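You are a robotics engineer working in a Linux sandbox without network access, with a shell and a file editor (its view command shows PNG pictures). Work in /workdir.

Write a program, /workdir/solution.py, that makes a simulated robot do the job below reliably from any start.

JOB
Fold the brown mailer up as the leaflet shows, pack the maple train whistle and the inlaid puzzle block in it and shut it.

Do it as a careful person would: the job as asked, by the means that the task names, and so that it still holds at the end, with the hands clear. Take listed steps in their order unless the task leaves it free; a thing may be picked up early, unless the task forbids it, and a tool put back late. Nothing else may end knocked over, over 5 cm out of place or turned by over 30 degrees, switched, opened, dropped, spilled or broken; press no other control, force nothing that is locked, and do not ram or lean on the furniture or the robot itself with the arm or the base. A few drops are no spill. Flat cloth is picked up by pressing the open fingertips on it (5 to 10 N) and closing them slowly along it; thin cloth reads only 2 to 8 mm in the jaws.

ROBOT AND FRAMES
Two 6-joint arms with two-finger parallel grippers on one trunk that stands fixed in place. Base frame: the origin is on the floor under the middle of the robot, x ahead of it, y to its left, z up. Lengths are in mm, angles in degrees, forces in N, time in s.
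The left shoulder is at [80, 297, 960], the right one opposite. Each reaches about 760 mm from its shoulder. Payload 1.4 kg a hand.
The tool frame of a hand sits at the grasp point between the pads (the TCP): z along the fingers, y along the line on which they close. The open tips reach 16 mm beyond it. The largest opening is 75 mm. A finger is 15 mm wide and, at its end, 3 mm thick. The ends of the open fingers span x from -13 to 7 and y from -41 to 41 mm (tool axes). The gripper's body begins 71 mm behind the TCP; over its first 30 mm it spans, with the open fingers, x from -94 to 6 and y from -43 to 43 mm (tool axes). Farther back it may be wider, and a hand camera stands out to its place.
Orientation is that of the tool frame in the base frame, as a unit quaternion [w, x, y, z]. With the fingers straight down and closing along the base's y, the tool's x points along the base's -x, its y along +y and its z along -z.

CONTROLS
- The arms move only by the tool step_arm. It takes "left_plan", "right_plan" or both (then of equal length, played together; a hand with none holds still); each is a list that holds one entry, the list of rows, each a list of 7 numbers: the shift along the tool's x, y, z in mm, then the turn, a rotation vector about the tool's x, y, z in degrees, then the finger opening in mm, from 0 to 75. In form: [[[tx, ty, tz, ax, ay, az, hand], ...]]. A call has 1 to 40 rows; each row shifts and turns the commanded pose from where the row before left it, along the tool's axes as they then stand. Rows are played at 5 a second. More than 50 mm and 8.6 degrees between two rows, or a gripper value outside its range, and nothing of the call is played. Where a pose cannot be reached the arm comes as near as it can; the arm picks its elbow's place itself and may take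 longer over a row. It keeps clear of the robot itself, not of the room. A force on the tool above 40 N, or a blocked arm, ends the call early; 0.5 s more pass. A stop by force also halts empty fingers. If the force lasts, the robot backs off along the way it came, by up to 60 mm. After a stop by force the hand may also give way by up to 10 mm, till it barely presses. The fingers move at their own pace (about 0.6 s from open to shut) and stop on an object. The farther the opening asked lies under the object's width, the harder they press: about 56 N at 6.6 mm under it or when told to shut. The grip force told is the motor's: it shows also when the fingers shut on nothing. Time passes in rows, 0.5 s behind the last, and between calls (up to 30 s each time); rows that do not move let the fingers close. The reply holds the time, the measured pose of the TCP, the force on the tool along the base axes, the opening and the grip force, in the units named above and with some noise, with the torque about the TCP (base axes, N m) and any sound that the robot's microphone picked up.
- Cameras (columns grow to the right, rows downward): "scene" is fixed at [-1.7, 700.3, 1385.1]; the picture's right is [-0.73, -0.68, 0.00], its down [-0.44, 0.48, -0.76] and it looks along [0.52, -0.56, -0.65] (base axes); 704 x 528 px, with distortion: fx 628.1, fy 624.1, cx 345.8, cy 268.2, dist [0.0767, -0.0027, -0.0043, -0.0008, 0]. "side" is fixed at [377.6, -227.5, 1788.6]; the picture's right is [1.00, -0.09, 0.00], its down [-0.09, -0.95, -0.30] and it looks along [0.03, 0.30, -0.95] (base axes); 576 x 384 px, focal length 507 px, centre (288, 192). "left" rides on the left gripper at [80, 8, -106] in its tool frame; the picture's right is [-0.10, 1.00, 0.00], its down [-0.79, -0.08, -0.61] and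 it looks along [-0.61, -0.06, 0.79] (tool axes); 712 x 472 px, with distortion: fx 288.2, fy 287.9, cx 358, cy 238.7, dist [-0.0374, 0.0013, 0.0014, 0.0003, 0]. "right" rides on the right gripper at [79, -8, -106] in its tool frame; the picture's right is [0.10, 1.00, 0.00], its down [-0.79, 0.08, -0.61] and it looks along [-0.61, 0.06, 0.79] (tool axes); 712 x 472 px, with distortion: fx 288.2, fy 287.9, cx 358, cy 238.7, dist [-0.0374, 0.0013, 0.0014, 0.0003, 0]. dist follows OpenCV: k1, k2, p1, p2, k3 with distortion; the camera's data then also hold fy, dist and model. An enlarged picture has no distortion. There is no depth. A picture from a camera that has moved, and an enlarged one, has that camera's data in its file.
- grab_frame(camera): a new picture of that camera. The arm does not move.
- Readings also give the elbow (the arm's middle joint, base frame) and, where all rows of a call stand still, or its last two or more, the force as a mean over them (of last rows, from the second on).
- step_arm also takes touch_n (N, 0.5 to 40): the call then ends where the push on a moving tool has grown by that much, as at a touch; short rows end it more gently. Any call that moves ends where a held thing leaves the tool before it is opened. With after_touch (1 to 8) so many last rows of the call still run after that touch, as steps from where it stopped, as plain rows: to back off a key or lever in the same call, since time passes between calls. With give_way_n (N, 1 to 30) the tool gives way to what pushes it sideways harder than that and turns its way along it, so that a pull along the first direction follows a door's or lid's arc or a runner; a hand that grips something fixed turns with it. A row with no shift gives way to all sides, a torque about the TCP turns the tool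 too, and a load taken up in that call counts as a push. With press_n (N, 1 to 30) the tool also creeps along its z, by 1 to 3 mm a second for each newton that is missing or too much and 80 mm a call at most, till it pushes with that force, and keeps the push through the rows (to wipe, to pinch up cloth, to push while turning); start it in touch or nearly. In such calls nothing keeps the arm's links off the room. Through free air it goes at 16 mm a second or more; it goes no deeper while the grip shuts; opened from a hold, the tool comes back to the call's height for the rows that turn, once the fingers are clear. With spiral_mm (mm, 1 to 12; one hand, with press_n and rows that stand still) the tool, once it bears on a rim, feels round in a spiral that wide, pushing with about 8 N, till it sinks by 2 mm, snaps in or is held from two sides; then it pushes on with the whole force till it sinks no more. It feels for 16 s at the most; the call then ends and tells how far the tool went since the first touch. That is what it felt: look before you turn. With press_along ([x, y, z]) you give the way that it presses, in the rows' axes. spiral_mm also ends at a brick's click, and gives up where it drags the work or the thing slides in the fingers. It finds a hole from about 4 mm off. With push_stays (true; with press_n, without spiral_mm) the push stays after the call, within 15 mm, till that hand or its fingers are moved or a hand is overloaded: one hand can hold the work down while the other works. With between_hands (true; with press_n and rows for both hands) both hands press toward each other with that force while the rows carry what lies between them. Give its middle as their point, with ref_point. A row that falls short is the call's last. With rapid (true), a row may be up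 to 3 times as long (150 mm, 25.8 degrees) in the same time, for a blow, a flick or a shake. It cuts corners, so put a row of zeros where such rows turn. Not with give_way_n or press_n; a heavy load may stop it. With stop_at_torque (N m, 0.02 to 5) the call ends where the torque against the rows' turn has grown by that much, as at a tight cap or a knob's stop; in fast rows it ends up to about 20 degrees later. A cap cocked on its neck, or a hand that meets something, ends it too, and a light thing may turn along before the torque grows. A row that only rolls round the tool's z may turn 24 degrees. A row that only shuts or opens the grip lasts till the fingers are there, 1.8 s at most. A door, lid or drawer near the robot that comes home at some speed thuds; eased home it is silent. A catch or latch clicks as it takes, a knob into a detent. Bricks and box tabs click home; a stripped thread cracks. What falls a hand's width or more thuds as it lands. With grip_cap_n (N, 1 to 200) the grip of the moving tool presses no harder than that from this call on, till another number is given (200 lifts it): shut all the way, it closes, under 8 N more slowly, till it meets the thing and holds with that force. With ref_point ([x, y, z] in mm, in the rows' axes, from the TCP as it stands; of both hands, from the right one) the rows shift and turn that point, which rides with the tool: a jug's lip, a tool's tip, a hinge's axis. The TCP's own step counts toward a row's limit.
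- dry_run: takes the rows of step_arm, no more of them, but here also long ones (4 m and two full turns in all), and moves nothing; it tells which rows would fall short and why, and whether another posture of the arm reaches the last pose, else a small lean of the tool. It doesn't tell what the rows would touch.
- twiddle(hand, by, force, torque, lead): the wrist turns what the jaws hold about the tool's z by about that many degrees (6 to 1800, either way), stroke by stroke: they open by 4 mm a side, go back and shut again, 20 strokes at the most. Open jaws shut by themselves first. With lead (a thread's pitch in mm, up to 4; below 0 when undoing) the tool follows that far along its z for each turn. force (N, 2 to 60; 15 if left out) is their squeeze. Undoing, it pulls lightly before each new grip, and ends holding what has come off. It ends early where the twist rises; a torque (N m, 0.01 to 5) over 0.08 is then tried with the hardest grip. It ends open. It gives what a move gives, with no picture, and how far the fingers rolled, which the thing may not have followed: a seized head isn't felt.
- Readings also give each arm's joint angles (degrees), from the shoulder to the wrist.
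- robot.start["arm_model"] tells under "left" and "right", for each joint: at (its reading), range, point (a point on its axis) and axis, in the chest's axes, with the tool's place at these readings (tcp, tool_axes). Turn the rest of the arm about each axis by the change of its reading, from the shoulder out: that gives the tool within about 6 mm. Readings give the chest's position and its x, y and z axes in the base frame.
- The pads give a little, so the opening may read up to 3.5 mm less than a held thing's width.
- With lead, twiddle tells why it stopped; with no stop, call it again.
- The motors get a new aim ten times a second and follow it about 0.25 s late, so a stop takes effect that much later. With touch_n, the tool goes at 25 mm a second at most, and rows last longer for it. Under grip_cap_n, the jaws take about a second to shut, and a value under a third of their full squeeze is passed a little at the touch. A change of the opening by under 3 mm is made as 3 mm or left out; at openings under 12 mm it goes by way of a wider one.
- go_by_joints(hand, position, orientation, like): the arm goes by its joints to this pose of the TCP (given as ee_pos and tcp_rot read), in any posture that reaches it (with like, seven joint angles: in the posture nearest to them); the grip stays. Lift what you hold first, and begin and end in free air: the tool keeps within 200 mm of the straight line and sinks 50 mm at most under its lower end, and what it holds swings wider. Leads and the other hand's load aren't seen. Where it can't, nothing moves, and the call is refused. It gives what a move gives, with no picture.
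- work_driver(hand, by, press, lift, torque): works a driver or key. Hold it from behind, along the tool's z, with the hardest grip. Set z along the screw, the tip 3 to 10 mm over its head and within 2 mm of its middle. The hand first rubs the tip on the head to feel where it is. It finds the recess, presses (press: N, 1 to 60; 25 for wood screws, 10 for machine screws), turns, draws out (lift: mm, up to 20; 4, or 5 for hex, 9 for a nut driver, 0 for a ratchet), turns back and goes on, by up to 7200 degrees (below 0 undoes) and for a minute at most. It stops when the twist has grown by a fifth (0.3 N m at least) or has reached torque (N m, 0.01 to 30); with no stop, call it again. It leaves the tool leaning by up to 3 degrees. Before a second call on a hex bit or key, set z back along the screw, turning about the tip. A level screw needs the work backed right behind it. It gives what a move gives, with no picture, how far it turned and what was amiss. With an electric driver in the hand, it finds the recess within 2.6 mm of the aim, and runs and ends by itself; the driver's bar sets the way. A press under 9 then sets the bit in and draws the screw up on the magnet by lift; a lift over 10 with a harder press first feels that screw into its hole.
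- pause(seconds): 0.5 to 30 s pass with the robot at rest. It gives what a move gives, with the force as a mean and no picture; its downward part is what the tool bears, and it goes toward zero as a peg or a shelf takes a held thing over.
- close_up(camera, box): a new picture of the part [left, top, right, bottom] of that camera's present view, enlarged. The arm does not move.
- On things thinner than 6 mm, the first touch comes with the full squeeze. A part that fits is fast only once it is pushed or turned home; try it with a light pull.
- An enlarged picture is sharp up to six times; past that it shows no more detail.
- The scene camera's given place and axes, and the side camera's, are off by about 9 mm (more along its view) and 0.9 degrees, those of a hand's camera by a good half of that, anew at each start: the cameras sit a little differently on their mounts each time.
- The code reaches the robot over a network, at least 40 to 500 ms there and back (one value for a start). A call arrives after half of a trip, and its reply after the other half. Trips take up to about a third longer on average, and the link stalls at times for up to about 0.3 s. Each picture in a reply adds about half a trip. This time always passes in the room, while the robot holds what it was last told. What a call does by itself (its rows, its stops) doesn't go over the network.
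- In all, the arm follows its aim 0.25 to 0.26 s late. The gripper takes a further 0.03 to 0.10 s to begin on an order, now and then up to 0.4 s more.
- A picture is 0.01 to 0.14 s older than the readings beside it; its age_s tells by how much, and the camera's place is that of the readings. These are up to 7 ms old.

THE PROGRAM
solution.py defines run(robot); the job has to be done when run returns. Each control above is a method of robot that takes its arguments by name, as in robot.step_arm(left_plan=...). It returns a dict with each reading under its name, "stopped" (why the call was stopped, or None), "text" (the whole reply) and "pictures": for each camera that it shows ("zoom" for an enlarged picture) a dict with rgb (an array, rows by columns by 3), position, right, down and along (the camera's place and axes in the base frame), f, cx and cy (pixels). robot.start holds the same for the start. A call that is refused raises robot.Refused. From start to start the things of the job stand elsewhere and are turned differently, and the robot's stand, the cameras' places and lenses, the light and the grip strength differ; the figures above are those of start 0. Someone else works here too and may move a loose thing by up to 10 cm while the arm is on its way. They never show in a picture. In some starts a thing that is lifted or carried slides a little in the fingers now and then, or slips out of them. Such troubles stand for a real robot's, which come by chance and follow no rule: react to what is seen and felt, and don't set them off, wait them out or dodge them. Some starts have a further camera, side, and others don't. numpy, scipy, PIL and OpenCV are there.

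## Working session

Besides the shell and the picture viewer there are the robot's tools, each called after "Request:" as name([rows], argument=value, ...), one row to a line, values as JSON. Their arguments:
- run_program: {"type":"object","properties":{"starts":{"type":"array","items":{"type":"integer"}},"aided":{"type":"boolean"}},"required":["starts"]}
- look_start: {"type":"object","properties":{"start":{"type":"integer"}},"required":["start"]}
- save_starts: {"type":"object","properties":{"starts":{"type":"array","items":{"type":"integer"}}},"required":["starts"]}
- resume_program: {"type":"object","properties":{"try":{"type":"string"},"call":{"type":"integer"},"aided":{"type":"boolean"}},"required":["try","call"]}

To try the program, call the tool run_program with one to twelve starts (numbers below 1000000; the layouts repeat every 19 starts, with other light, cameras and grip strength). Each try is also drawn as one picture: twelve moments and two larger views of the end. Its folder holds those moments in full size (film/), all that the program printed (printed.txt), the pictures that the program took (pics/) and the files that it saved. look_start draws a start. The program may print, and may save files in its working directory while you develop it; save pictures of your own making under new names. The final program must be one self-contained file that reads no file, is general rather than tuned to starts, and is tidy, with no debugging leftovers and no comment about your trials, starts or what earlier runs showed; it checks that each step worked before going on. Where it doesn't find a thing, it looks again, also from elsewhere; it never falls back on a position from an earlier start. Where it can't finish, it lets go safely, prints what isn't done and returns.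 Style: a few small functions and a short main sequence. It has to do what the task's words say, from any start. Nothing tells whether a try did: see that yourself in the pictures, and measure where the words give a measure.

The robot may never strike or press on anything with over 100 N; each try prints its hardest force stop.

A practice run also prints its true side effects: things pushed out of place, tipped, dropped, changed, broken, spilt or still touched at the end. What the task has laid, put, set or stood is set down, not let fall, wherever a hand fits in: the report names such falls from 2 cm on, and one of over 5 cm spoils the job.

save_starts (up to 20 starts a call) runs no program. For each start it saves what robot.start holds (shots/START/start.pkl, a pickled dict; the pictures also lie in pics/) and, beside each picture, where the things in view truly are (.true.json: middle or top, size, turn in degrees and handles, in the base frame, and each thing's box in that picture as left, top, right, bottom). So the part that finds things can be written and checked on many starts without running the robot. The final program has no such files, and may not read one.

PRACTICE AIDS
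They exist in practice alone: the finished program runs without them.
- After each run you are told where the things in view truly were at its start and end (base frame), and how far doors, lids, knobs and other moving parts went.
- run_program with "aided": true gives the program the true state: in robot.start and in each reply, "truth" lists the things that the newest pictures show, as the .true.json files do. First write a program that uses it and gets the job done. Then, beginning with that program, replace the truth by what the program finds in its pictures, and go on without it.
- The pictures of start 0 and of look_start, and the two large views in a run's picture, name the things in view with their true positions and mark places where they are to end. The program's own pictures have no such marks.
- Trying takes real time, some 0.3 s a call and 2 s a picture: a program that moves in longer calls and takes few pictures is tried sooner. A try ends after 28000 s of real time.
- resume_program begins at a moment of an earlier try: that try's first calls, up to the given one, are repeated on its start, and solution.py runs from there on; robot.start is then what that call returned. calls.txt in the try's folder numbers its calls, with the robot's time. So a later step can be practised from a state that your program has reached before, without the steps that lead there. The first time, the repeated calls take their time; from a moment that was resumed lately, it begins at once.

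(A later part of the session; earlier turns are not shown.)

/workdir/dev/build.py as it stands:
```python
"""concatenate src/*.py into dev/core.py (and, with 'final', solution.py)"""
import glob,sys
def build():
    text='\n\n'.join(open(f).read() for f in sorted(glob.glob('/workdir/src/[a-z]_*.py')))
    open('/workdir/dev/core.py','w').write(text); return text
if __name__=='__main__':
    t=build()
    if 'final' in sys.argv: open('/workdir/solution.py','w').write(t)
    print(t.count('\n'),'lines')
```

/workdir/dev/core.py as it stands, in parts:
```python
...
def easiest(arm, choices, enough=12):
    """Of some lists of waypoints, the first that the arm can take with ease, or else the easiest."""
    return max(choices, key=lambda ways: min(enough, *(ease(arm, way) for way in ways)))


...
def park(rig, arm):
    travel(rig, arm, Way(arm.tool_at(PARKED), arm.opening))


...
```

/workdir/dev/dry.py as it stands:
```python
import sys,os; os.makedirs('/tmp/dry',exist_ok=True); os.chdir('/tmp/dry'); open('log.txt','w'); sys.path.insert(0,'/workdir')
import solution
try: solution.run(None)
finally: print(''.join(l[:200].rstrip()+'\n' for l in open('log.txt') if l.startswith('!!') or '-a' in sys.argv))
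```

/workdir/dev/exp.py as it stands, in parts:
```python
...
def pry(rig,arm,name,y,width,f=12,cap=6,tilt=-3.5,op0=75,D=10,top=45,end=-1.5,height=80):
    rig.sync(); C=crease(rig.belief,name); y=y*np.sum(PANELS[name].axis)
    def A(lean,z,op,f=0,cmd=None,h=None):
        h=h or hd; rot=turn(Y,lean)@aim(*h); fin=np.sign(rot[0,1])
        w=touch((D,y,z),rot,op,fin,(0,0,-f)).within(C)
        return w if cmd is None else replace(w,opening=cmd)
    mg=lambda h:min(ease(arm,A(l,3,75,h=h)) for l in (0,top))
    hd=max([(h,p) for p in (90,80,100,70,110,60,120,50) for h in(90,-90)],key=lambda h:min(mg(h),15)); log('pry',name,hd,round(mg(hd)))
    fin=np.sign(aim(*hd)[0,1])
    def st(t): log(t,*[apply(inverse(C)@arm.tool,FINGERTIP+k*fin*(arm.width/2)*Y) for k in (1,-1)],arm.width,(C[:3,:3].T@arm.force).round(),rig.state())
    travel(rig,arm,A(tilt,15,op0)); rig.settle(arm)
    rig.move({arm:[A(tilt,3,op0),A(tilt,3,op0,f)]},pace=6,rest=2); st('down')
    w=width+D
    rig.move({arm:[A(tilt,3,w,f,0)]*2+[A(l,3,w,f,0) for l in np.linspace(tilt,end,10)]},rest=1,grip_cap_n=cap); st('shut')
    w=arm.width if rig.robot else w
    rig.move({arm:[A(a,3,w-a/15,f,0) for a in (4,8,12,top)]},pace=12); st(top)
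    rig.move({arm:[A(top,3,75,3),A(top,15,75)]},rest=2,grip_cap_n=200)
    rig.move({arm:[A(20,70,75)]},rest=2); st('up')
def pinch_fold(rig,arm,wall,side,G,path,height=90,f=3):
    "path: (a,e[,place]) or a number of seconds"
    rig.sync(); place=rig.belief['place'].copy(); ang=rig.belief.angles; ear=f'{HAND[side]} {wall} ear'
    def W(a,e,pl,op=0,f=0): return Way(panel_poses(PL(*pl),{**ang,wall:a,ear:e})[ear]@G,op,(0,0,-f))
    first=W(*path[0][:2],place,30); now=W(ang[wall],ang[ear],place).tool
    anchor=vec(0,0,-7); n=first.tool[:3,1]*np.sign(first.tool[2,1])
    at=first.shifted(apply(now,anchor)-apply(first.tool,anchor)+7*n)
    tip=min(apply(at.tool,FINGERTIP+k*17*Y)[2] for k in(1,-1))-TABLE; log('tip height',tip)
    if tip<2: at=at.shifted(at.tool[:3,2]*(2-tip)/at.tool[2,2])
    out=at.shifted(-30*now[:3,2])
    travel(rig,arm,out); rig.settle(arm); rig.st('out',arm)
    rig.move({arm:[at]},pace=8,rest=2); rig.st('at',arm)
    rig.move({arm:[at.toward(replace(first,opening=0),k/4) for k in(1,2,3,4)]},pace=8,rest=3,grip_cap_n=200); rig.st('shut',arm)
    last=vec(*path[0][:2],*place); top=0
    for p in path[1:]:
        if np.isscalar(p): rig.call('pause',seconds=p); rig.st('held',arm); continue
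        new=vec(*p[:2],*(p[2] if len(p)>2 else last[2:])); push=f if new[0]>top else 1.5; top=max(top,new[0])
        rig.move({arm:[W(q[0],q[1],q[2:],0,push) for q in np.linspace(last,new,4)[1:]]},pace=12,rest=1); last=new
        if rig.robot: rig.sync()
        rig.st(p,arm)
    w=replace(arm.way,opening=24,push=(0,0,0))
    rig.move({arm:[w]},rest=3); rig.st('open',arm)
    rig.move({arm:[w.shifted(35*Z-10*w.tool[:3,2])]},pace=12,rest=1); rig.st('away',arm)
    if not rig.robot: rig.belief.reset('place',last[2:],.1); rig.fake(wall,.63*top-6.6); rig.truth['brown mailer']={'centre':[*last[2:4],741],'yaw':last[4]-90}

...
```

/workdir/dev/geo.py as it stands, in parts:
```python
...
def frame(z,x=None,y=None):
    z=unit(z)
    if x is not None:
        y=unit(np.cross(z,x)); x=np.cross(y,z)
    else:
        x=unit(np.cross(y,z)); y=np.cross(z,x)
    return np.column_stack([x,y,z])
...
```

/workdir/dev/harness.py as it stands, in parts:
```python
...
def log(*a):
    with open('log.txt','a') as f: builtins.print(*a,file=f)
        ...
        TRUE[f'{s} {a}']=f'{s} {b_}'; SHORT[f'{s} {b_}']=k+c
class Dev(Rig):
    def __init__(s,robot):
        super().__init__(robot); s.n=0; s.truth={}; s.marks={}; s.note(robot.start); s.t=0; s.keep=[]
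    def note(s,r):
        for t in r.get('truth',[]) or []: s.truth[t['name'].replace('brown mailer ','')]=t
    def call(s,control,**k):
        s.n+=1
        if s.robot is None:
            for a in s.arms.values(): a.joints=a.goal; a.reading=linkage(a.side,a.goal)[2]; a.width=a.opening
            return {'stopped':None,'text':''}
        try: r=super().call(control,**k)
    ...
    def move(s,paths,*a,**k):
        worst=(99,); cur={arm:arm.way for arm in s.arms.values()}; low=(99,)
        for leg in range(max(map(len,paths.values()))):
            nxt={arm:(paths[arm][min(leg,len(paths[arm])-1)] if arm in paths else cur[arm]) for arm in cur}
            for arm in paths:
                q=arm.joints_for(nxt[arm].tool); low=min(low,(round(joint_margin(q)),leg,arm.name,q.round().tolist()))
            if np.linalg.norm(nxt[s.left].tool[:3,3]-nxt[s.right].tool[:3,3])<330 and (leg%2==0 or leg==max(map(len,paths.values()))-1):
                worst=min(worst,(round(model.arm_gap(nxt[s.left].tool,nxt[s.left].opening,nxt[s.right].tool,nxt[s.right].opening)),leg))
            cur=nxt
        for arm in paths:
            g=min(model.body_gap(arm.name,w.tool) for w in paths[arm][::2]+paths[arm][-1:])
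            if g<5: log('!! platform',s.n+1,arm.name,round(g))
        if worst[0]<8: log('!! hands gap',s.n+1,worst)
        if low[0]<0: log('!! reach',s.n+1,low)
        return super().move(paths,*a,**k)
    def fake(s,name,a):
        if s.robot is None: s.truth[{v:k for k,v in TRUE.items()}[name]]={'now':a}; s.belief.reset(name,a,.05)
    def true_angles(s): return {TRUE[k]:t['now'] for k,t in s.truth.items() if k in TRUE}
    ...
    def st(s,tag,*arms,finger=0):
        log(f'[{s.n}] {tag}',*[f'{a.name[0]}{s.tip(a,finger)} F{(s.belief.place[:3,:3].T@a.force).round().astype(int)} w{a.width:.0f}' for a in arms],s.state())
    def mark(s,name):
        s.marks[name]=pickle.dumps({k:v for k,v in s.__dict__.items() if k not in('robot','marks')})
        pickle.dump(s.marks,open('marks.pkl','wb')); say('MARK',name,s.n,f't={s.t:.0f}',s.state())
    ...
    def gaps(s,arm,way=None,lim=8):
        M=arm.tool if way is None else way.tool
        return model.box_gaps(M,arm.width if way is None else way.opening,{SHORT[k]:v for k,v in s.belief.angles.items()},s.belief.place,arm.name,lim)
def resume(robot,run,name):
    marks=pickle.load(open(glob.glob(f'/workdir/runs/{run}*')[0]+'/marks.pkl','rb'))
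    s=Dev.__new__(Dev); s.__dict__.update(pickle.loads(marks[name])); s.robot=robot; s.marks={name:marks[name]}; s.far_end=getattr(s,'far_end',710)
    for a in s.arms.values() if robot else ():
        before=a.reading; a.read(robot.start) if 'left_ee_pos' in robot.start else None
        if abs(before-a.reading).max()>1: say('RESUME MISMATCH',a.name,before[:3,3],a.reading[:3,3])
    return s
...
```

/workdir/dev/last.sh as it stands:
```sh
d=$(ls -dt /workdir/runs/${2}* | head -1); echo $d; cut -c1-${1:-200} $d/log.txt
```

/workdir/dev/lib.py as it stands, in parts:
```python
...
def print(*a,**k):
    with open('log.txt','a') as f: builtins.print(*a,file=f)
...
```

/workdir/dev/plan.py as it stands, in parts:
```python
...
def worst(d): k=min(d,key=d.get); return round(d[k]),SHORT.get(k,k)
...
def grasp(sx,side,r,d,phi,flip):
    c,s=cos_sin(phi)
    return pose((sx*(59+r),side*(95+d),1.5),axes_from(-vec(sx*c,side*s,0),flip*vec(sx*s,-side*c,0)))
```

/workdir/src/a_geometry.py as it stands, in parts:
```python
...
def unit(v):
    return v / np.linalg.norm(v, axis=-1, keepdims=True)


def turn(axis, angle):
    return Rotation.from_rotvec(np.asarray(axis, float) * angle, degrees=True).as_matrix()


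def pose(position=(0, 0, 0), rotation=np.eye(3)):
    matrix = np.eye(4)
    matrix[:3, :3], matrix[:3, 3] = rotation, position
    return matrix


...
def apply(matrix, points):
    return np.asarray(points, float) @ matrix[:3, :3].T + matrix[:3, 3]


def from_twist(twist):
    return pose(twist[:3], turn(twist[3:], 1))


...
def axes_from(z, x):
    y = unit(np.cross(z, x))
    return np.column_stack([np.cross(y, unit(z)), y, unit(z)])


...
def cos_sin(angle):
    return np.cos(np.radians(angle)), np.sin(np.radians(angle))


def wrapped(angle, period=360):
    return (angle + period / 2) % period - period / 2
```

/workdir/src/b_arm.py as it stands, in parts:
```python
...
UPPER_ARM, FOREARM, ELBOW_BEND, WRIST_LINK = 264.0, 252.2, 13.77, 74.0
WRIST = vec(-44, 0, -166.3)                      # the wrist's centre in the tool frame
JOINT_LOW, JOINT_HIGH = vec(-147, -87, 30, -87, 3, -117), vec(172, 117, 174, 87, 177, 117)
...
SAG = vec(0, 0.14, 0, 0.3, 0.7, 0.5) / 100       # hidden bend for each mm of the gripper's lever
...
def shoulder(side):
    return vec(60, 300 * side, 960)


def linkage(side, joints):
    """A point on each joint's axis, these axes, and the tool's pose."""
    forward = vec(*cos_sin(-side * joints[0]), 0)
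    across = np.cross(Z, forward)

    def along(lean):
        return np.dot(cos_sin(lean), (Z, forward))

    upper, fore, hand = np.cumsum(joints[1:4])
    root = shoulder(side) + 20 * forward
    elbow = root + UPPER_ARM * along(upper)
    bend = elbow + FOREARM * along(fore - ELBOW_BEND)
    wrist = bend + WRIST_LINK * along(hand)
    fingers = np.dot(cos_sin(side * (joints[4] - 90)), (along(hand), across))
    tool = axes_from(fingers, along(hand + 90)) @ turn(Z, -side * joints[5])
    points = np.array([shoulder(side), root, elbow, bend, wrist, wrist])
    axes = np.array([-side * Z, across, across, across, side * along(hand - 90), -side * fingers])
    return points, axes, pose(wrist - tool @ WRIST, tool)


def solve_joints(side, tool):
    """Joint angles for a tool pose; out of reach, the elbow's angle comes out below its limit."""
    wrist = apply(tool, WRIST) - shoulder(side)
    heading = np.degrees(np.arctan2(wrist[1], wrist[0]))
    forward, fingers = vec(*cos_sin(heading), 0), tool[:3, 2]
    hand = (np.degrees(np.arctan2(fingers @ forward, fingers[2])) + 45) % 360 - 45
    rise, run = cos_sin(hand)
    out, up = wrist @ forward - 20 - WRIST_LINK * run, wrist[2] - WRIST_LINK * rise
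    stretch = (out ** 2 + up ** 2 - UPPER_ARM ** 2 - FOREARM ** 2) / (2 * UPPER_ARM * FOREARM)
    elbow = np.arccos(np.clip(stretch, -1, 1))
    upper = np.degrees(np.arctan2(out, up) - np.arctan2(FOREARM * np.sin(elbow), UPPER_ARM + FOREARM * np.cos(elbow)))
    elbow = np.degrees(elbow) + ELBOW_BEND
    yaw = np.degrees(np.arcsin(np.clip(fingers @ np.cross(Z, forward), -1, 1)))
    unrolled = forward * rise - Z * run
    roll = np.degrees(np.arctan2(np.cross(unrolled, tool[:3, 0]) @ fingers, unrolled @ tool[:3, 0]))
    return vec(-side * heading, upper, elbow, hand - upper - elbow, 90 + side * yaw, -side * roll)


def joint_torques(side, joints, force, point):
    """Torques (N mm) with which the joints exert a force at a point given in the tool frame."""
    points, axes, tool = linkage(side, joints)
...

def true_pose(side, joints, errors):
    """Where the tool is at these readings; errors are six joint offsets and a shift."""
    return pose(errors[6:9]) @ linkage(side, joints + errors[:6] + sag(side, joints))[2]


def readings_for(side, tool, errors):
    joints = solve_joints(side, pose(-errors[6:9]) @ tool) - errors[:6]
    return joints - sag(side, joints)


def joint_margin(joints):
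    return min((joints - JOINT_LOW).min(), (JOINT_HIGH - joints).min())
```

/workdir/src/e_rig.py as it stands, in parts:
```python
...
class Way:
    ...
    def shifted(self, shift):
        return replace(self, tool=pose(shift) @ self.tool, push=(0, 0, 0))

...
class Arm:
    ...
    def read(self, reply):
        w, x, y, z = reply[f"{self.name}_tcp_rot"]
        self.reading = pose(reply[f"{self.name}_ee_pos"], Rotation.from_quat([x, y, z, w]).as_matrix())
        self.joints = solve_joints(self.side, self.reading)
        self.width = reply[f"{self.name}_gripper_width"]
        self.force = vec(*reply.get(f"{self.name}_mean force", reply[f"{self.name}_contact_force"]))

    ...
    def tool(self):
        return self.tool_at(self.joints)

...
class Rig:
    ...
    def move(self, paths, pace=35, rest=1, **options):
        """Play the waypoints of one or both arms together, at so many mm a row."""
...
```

```bash
cd /workdir; python3 - <<'E'
import re
s=open('src/e_rig.py').read()
s=s.replace('''        self.width = reply[f"{self.name}_gripper_width"]
''','''        self.width, self.squeeze = reply[f"{self.name}_gripper_width"], reply[f"{self.name}_finger_force"]
''')
open('src/e_rig.py','w').write(s)
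s=open('dev/harness.py').read()
s=s.replace("w{a.width:.0f}' for a in arms","w{a.width:.0f}/{getattr(a,\"squeeze\",0):.0f}' for a in arms")
s=s.replace("""        if worst[0]<8: log(""","""        for arm in paths:
            if s.watch:
                g=s.gaps(arm,paths[arm][-1],s.watch); g={k:v for k,v in g.items() if k not in s.touching}
                if g: log('!! near',s.n+1,arm.name,g)
        if worst[0]<8: log(""")
s=s.replace("class Dev(Rig):\n","class Dev(Rig):\n    watch=0; touching=()\n")
open('dev/harness.py','w').write(s)
s=open('dev/exp.py').read()
s=s.replace("for p in (90,80,100,70,110,60,120,50) for h in(90,-90)],key=lambda h:min(mg(h),15))","for p in (90,95,85,80,70,100,60,110,120,50) for h in(90,-90)],key=lambda h:min(mg(h),12))")
s=s.replace("first=W(*path[0][:2],place,30)","first=W(*path[0][:2],place,24)").replace("+7*n)","+4*n)").replace("FINGERTIP+k*17*Y","FINGERTIP+k*14*Y")
s=s.replace("""rig.st('shut',arm)
""","""rig.st('shut',arm)
    if rig.robot and arm.squeeze<25:
        rig.move({arm:[replace(arm.way,opening=20).shifted(Z)]},rest=2,grip_cap_n=100); rig.move({arm:[replace(arm.way,opening=0).shifted(-Z)]},rest=3); rig.st('again',arm)
""")
s=s.replace("""    w=replace(arm.way,opening=24,push=(0,0,0))
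    rig.move({arm:[w]},rest=3); rig.st('open',arm)
    rig.move({arm:[w.shifted(35*Z-10*w.tool[:3,2])]},pace=12,rest=1); rig.st('away',arm)
""","""    rig.move({arm:[replace(arm.way,opening=16,push=(0,0,0))]},rest=0)
    w=W(88,-3,last[2:],30)
    rig.move({arm:[w]},rest=1,pace=20); rig.st('open',arm)
    rig.move({arm:easiest(arm,[[w.shifted(k*Z-(45-k)*w.tool[:3,2])] for k in (0,20,40)])},pace=12,rest=1); rig.st('away',arm)
""") if 0 else s.replace("""    w=replace(arm.way,opening=24,push=(0,0,0))
    rig.move({arm:[w]},rest=3); rig.st('open',arm)
    rig.move({arm:[w.shifted(35*Z-10*w.tool[:3,2])]},pace=12,rest=1); rig.st('away',arm)
""","""    w=W(*(free or last[:2]),last[2:],30)
    rig.move({arm:[replace(arm.way,opening=20,push=(0,0,0)),w]},rest=1,pace=15); rig.st('open',arm)
    rig.move({arm:easiest(arm,[[w.shifted(k*Z-(45-k)*w.tool[:3,2])] for k in (0,20,40)])},pace=12,rest=1); rig.st('away',arm)
""")
s=s.replace("path,height=90,f=3):","path,free=None,f=3):")
open('dev/exp.py','w').write(s)
E
cd dev; python3 build.py; cd ..; cat > solution.py <<'E'
import sys; sys.path.insert(0,'/workdir/dev')
from exp import *
def run(robot):
    rig=resume(robot,'031','stage1'); L,R=rig.left,rig.right
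    pinch_fold(rig,L,'back',1,grasp(1,1,40,34,40,1),[(55,10),(70,10),(90,0),(110,-10),(130,-25),(145,-30),(145,-30,(405,175,14)),20,(120,-20)],free=(92,-3))
    rig.mark('B')
    for k in range(4):
        pry(rig,L,'right front ear',-83,55.3,top=52); rig.fake('right front ear',30)
        if rig.true_angles()['right front ear']>20: break
    else: return
    park(rig,L)
    rig.mark('pried')
    pinch_fold(rig,R,'front',-1,grasp(-1,-1,40,36,55,-1),[(28,35),(45,30),(65,15),(90,0),(120,-20),(145,-30),25,(120,-20)],free=(92,-3))
    park(rig,R)
    rig.mark('F')
E
python3 dev/dry.py
```

```text
722 lines
MARK B 66 t=123 B=85 Lb=32 | [405. 175.  14.] z741 tNone
MARK pried 73 t=123 B=85 Lb=32 Rf=30 | [405. 175.  14.] z741 tNone
MARK F 86 t=123 F=85 B=85 Lb=32 Rf=30 | [405.1 175.1  14.2] z741 tNone
!! reach 81 (-16, 2, 'right', [31.0, 88.0, 14.0, 83.0, 42.0, -23.0])
```

```bash
cd /workdir; sed -i 's/(65,15),(90,0),(120,-20),(145,-30),25/(65,15),(90,0,(390,175,11)),(120,-20,(375,175,6)),(145,-30),25/' solution.py; python3 dev/dry.py
```

```text
MARK B 66 t=123 B=85 Lb=32 | [405. 175.  14.] z741 tNone
MARK pried 73 t=123 B=85 Lb=32 Rf=30 | [405. 175.  14.] z741 tNone
MARK F 86 t=123 F=85 B=85 Lb=32 Rf=30 | [375. 175.   6.] z741 tNone
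```

Request:
resume_program(try="031_start9", call=53, aided=true)

```text
start 9: the program ran to its end; ended at 273 s after 41 calls; force stops 0; side effects: none; picture: runs/038_start9/film.png
truly, at the start (base frame, mm): brown mailer middle [409.0, 166.0, 741.0], turned -82.0 degrees; maple train whistle middle [441.0, -247.0, 752.0], turned -82.0 degrees; brown mailer inside top [413.0, 167.0, 743.0], turned -82.0 degrees; inlaid puzzle block middle [528.0, -239.0, 752.0], turned -89.0 degrees; brown mailer front wall middle [322.0, 154.0, 741.0], turned to 0.0 degrees (shut 90.0, open 0.0); brown mailer right front ear middle [340.0, 34.0, 741.0], turned to -0.0 degrees (shut 90.0, open 0.0); brown mailer left front ear middle [305.0, 274.0, 741.0], turned to -0.0 degrees (shut 90.0, open 0.0); brown mailer right outer wall middle [427.0, 40.0, 741.0], turned to -0.0 degrees (shut 90.0, open 0.0); brown mailer right wall top middle [432.0, 7.0, 741.0], turned to 0.0 degrees (shut 90.0, open 0.0); brown mailer left outer wall middle [390.0, 293.0, 741.0], turned to -0.0 degrees (shut 90.0, open 0.0); brown mailer back wall middle [497.0, 179.0, 741.0], turned to -0.0 degrees (shut 90.0, open 0.0); brown mailer right inner wall middle [437.0, -25.0, 741.0], turned to 0.0 degrees (shut 90.0, open 0.0); brown mailer left wall top middle [386.0, 326.0, 741.0], turned to 0.0 degrees (shut 90.0, open 0.0); brown mailer right back ear middle [513.0, 59.0, 741.0], turned to 0.0 degrees (shut 90.0, open 0.0); brown mailer left inner wall middle [381.0, 357.0, 741.0], turned to 0.0 degrees (shut 90.0, open 0.0); brown mailer left back ear middle [478.0, 299.0, 741.0], turned to 0.0 degrees (shut 90.0, open 0.0)
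truly, at the end (base frame, mm): brown mailer middle [388.0, 181.0, 741.0], turned -98.0 degrees; maple train whistle middle [441.0, -247.0, 752.0], turned -82.0 degrees; brown mailer inside top [392.0, 180.0, 743.0], turned -98.0 degrees; inlaid puzzle block middle [528.0, -239.0, 752.0], turned -89.0 degrees; brown mailer left front ear middle [319.0, 313.0, 742.0], turned to 0.3 degrees (shut 90.0, open 0.0); brown mailer left inner wall middle [415.0, 372.0, 742.0], turned to 0.0 degrees (shut 90.0, open 0.0); brown mailer left wall top middle [411.0, 340.0, 742.0], turned to 1.0 degrees (shut 90.0, open 0.0); brown mailer left outer wall middle [406.0, 308.0, 742.0], turned to 0.0 degrees (shut 90.0, open 0.0); brown mailer left lid wing middle [489.0, 276.0, 856.0], turned to 0.2 degrees (shut 90.0, open 0.0); brown mailer front wall middle [301.0, 193.0, 741.0], turned to -0.0 degrees (shut 90.0, open 0.0); brown mailer left back ear middle [469.0, 292.0, 769.0], turned to 3.9 degrees (shut 90.0, open 0.0); brown mailer tuck flap middle [493.0, 166.0, 936.0], turned to -0.0 degrees (shut 90.0, open 0.0); brown mailer lid middle [474.0, 169.0, 855.0], turned to 0.3 degrees (shut 90.0, open 0.0); order tray middle [486.0, -243.0, 746.0], turned -85.0 degrees; brown mailer back wall middle [454.0, 172.0, 770.0], turned to 76.2 degrees (shut 90.0, open 0.0)
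truly, parts that move: brown mailer front wall turns from 90 (shut) to 0 (open) degrees: 0 at the start, 0 to 0.4 on the way, -0 at the end; brown mailer right front ear turns from 90 (shut) to 0 (open) degrees: -0 at the start, -0 to 55.8 on the way, 19.6 at the end; brown mailer left front ear turns from 90 (shut) to 0 (open) degrees: -0 at the start, -0 to 0.3 on the way, 0.3 at the end; brown mailer right outer wall turns from 90 (shut) to 0 (open) degrees: -0 at the start, -0 to 0.2 on the way, 0.1 at the end; brown mailer right wall top turns from 90 (shut) to 0 (open) degrees: 0 at the start, 0 to 0 on the way, 0 at the end; brown mailer left outer wall turns from 90 (shut) to 0 (open) degrees: -0 at the start, -0 to 2.5 on the way, 0 at the end; brown mailer back wall turns from 90 (shut) to 0 (open) degrees: -0 at the start, -0 to 141.3 on the way, 76.2 at the end; brown mailer right inner wall turns from 90 (shut) to 0 (open) degrees: 0 at the start, 0 to 0 on the way, -0 at the end
MARK B 70 t=177 B=83 LT=1 Lb=4 Rb=-1 | [376. 164.  -4.] z741 t0
MARK pried 79 t=211 B=80 LT=1 Lb=4 Rf=24 Rb=-1 | [377. 168.  -5.] z742 t0
MARK F 94 t=273 B=76 LT=1 Lb=4 Rf=20 Rb=-1 | [388. 181.  -8.] z741 t0
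```

```bash
cd /workdir; sh dev/last.sh 170
```

```text
/workdir/runs/038_start9
tip height 18.09752102963762
[56] out l[102.9 125.4  43. ] F[-2  0  1] w24/0 B=22 Lb=32 | [336. 159.  14.] z742 t0
[57] at l[ 87.2 110.3  26.3] F[ 2  1 -1] w24/0 B=21 Lb=23 | [334. 144.  17.] z750 t9
[58] shut l[ 75.7 115.   30.2] F[ 2  0 -1] w6/9 B=36 | [325. 141.  16.] z742 t0
[60] again l[ 67.3 113.1  38.8] F[-1  0  3] w2/53 B=48 LO=1 Lb=3 | [333. 134.  19.] z742 t0
[61] (70, 10) l[ 78.7 130.5  42.5] F[1 2 5] w2/53 B=62 LO=2 Lb=4 | [333. 134.  19.] z746 t2
[62] (90, 0) l[ 65.3 132.7  47.2] F[-1  2  9] w2/53 B=81 LO=2 LT=3 Lb=2 | [321. 132.  14.] z752 t5
[63] (110, -10) l[ 48.8 132.9  45.5] F[-2  2  8] w2/53 B=104 LO=2 LT=2 | [311. 136.   5.] z748 t3
[64] (130, -25) l[ 37.1 128.6  42.4] F[-2  2  5] w2/54 B=127 LT=1 Lb=-12 | [314. 138.   3.] z741 t0
[65] (145, -30) l[ 31.3 127.4  39.5] F[-2  1  7] w2/53 B=140 LT=1 Lb=-20 Rb=-5 | [319. 136.   4.] z741 t0
[66] (145, -30, (405, 175, 14)) l[ 30.3 127.9  37.4] F[-4 -1  7] w2/53 B=141 LT=1 Lb=-19 Rb=-11 | [387. 154.   2.] z742 t0
[67] held l[ 31.1 128.3  37.5] F[-3  0  6] w2/53 B=141 LT=1 Lb=-19 Rb=-11 | [387. 154.   1.] z741 t0
[68] (120, -20) l[ 36.5 131.   40.8] F[-1 -2  4] w2/53 B=120 LT=1 Lb=-2 Rb=-1 | [377. 164.  -6.] z742 t0
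[69] open l[ 43.8 144.6  31.8] F[-2 -1  1] w30/0 B=83 LT=1 Lb=4 Rb=-1 | [376. 164.  -4.] z741 t0
[70] away l[ 33.8 169.9  66.1] F[ 1  0 -2] w30/0 B=83 LT=1 Lb=4 Rb=-1 | [376. 164.  -4.] z741 t0
MARK B 70 t=177 B=83 LT=1 Lb=4 Rb=-1 | [376. 164.  -4.] z741 t0
pry right front ear (-90, 90) 29
down [ 8.2 82.6  6.8] [-66.3  83.1   2.2] 74.7 [ 1.  1. 16.] B=83 LT=1 Lb=4 Rb=-1 | [376. 164.  -4.] z741 t0
shut [-1.  81.7  5.1] [-55.3  81.8   4.1] 54.3 [-3. -0. 11.] B=82 LT=1 Lb=4 Rf=2 Rb=-1 | [376. 163.  -4.] z742 t0
52 [ 3.8 81.2  5.1] [-27.   81.5  45.7] 51.0 [-5. -1. 11.] B=81 LT=1 Lb=4 Rf=56 Rb=-1 | [377. 165.  -4.] z742 t0
up [10.1 85.8 70. ] [-60.3  84.7  95.2] 74.8 [ 1.  1. -1.] B=80 LT=1 Lb=4 Rf=24 Rb=-1 | [377. 168.  -5.] z742 t0
MARK pried 79 t=211 B=80 LT=1 Lb=4 Rf=24 Rb=-1 | [377. 168.  -5.] z742 t0
tip height -4.355463672643737
!! platform 80 right -40
   >> 80 right hand out of reach, approached as far as the arm can: row 30 (row 30: the arm would meet the robot's body; short by 4.0 mm and 1.0 degrees)
[80] out r[ -77.5 -165.2   26.8] F[ 2 -1  3] w24/0 B=80 LT=1 Lb=4 Rf=24 Rb=-1 | [377. 168.  -5.] z742 t0
!! platform 81 right -21
   >> 81 right hand out of reach, approached as far as the arm can: row 1 (row 1: the arm would meet the robot's body; short by 5.0 mm and 1.0 degrees)
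[81] at r[ -77.7 -162.7   25.3] F[ 3 -2  2] w24/0 B=80 LT=1 Lb=4 Rf=24 Rb=-1 | [377. 168.  -5.] z742 t0
!! platform 82 right -16
   >> 82 right hand out of reach, approached as far as the arm can: row 1 (row 1: the arm would meet the robot's body; short by 10.0 mm and 2.0 degrees)
[82] shut r[ -77.7 -162.8   25.3] F[ 4 -3  3] w24/0 B=80 LT=1 Lb=4 Rf=24 Rb=-1 | [377. 168.  -5.] z742 t0
!! platform 83 right -11
!! platform 84 right -11
[84] again r[ -77.7 -162.3   24.9] F[ 4 -2  2] w0/38 B=80 LT=1 Lb=4 Rf=24 Rb=-1 | [377. 168.  -5.] z742 t0
!! platform 85 right 2
[85] (45, 30) r[ -80.7 -149.3    8.1] F[-1 -1  0] w0/39 B=79 LT=1 Lb=4 Rf=19 Rb=-1 | [384. 179. -10.] z742 t0
[86] (65, 15) r[ -76.2 -150.5    7.8] F[-1 -1  2] w0/38 B=79 LT=1 Lb=4 Rf=21 Rb=-1 | [385. 180. -10.] z742 t0
[87] (90, 0, (390, 175, 11)) r[ -21.6 -144.     8.7] F[-3 -2  2] w0/39 B=79 LT=1 Lb=4 Rf=21 Rb=-1 | [386. 180. -10.] z741 t0
[88] (120, -20, (375, 175, 6)) r[ -43.7 -141.    11.5] F[-1 -2  1] w0/39 B=79 LT=1 Lb=4 Rf=21 Rb=-1 | [386. 180. -10.] z741 t0
[89] (145, -30) r[ -37.7 -135.5    9.4] F[-2 -2  1] w0/38 B=76 LT=1 Lb=4 Rf=21 Rb=-1 | [388. 181.  -8.] z741 t0
[90] held r[ -37.  -135.4    9.1] F[-2 -1  1] w0/38 B=76 LT=1 Lb=4 Rf=21 Rb=-1 | [388. 181.  -8.] z741 t0
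[91] (120, -20) r[ -49.1 -136.    15.6] F[ 1  1 -1] w0/39 B=76 LT=1 Lb=4 Rf=21 Rb=-1 | [388. 181.  -8.] z741 t0
[92] open r[ -52.3 -135.8   21.5] F[ 2  2 -1] w30/0 B=76 LT=1 Lb=4 Rf=20 Rb=-1 | [388. 181.  -8.] z741 t0
[93] away r[ -39.8 -170.5   48.3] F[ 1  2 -2] w30/0 B=76 LT=1 Lb=4 Rf=20 Rb=-1 | [388. 181.  -8.] z741 t0
MARK F 94 t=273 B=76 LT=1 Lb=4 Rf=20 Rb=-1 | [388. 181.  -8.] z741 t0
```

```bash
cd /workdir; python3 - <<'E'
s=open('src/a_geometry.py').read()
s=s.replace('''def turn(axis, angle):
    return Rotation.from_rotvec(np.asarray(axis, float) * angle, degrees=True).as_matrix()


def pose(position=(0, 0, 0), rotation=np.eye(3)):
    matrix = np.eye(4)
    matrix[:3, :3], matrix[:3, 3] = rotation, position
    return matrix
''','''def dot(a, b):
    return (a * b).sum(-1)


def turn(axis, angle):
    return Rotation.from_rotvec(np.multiply.outer(angle, axis), degrees=True).as_matrix()


def pose(position=(0, 0, 0), rotation=np.eye(3)):
    matrix = np.zeros(np.broadcast_shapes(np.shape(position)[:-1], rotation.shape[:-2]) + (4, 4))
    matrix[..., :3, :3], matrix[..., :3, 3], matrix[..., 3, 3] = rotation, position, 1
    return matrix
''')
s=s.replace('''    return np.asarray(points, float) @ matrix[:3, :3].T + matrix[:3, 3]
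''','''    shift = matrix[..., :3, 3] if np.ndim(points) == 1 else matrix[..., None, :3, 3]
    return np.asarray(points, float) @ matrix[..., :3, :3].swapaxes(-1, -2) + shift
''')
s=s.replace("return np.column_stack([np.cross(y, unit(z)), y, unit(z)])","return np.stack([np.cross(y, unit(z)), y, unit(z)], -1)")
s=s.replace('''def wrapped(''','''def between(a, b, angle):
    """The direction at an angle from one direction toward another, square to it."""
    cos, sin = cos_sin(np.expand_dims(angle, -1))
    return cos * a + sin * b


def wrapped(''')
open('src/a_geometry.py','w').write(s)
s=open('src/b_arm.py').read()
a=s.index('def linkage'); b=s.index('def true_pose')
s=s[:a]+'''def linkage(side, joints):
    """A point on each joint's axis, these axes, and the tool's pose, for one set of angles or many."""
    swing, upper, elbow, pitch, yaw, roll = np.moveaxis(joints, -1, 0)
    forward, hand = between(X, Y, -side * swing), upper + elbow + pitch
    across = np.cross(Z, forward)
    root = shoulder(side) + 20 * forward
    middle = root + UPPER_ARM * between(Z, forward, upper)
    bend = middle + FOREARM * between(Z, forward, upper + elbow - ELBOW_BEND)
    wrist = bend + WRIST_LINK * between(Z, forward, hand)
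    fingers = between(between(Z, forward, hand), across, side * (yaw - 90))
    tool = axes_from(fingers, between(Z, forward, hand + 90)) @ turn(Z, -side * roll)
    points = np.broadcast_arrays(shoulder(side), root, middle, bend, wrist, wrist)
    axes = np.broadcast_arrays(-side * Z, across, across, across, side * between(Z, forward, hand - 90), -side * fingers)
    return np.stack(points, -2), np.stack(axes, -2), pose(wrist - tool @ WRIST, tool)


def solve_joints(side, tool):
    """Joint angles for a tool pose; out of reach, the elbow's angle comes out below its limit."""
    wrist = apply(tool, WRIST) - shoulder(side)
    heading = np.degrees(np.arctan2(wrist[..., 1], wrist[..., 0]))
    forward, thumb, fingers = between(X, Y, heading), tool[..., :3, 0], tool[..., :3, 2]
    hand = (np.degrees(np.arctan2(dot(fingers, forward), fingers[..., 2])) + 45) % 360 - 45
    rise, run = cos_sin(hand)
    out, up = dot(wrist, forward) - 20 - WRIST_LINK * run, wrist[..., 2] - WRIST_LINK * rise
    stretch = (out ** 2 + up ** 2 - UPPER_ARM ** 2 - FOREARM ** 2) / (2 * UPPER_ARM * FOREARM)
    elbow = np.arccos(np.clip(stretch, -1, 1))
    upper = np.degrees(np.arctan2(out, up) - np.arctan2(FOREARM * np.sin(elbow), UPPER_ARM + FOREARM * np.cos(elbow)))
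    elbow = np.degrees(elbow) + ELBOW_BEND
    yaw = np.degrees(np.arcsin(np.clip(dot(fingers, np.cross(Z, forward)), -1, 1)))
    unrolled = between(Z, forward, hand + 90)
    roll = np.degrees(np.arctan2(dot(np.cross(unrolled, thumb), fingers), dot(unrolled, thumb)))
    return np.stack([-side * heading, upper, elbow, hand - upper - elbow, 90 + side * yaw, -side * roll], -1)


def joint_torques(side, joints, force, point):
    """Torques (N mm) with which the joints exert a force at a point given in the tool frame."""
    points, axes, tool = linkage(side, joints)
    return np.cross(axes, apply(tool, point)[..., None, :] - points) @ force


def sag(side, joints):
    return SAG * joint_torques(side, joints, -Z, (-40, 0, -100))


'''+s[b:]
s=s.replace("return min((joints - JOINT_LOW).min(), (JOINT_HIGH - joints).min())","return np.minimum(joints - JOINT_LOW, JOINT_HIGH - joints).min(-1)")
open('src/b_arm.py','w').write(s)
E
cp dev/core.py /tmp/oldcore.py; cd dev; python3 build.py; python3 - <<'E'
import sys; sys.path.insert(0,'/tmp')
import oldcore as o, core as n, numpy as np, time
r=np.random.default_rng(0); q=r.uniform([-40,0,50,-60,40,-90],[40,60,120,60,140,90],(500,6)); e=r.normal(size=15)
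for s in (1,-1):
    t=time.time(); T=n.true_pose(s,q,e); J=n.readings_for(s,T,e); print(time.time()-t)
    print(abs(T[7]-o.true_pose(s,q[7],e)).max(),abs(J[7]-o.readings_for(s,T[7],e)).max(),abs(n.readings_for(s,T[7],e)-J[7]).max(),abs(n.from_twist(e[:6])-o.from_twist(e[:6])).max())
t=time.time(); [n.readings_for(1,T[7],e) for i in range(100)]; print((time.time()-t)*10,'ms')
E
```

```text
729 lines
0.002517223358154297
0.0 3.552713678800501e-15 0.0 0.0
0.0020210742950439453
0.0 3.552713678800501e-15 0.0 0.0
0.2689528465270996 ms
```

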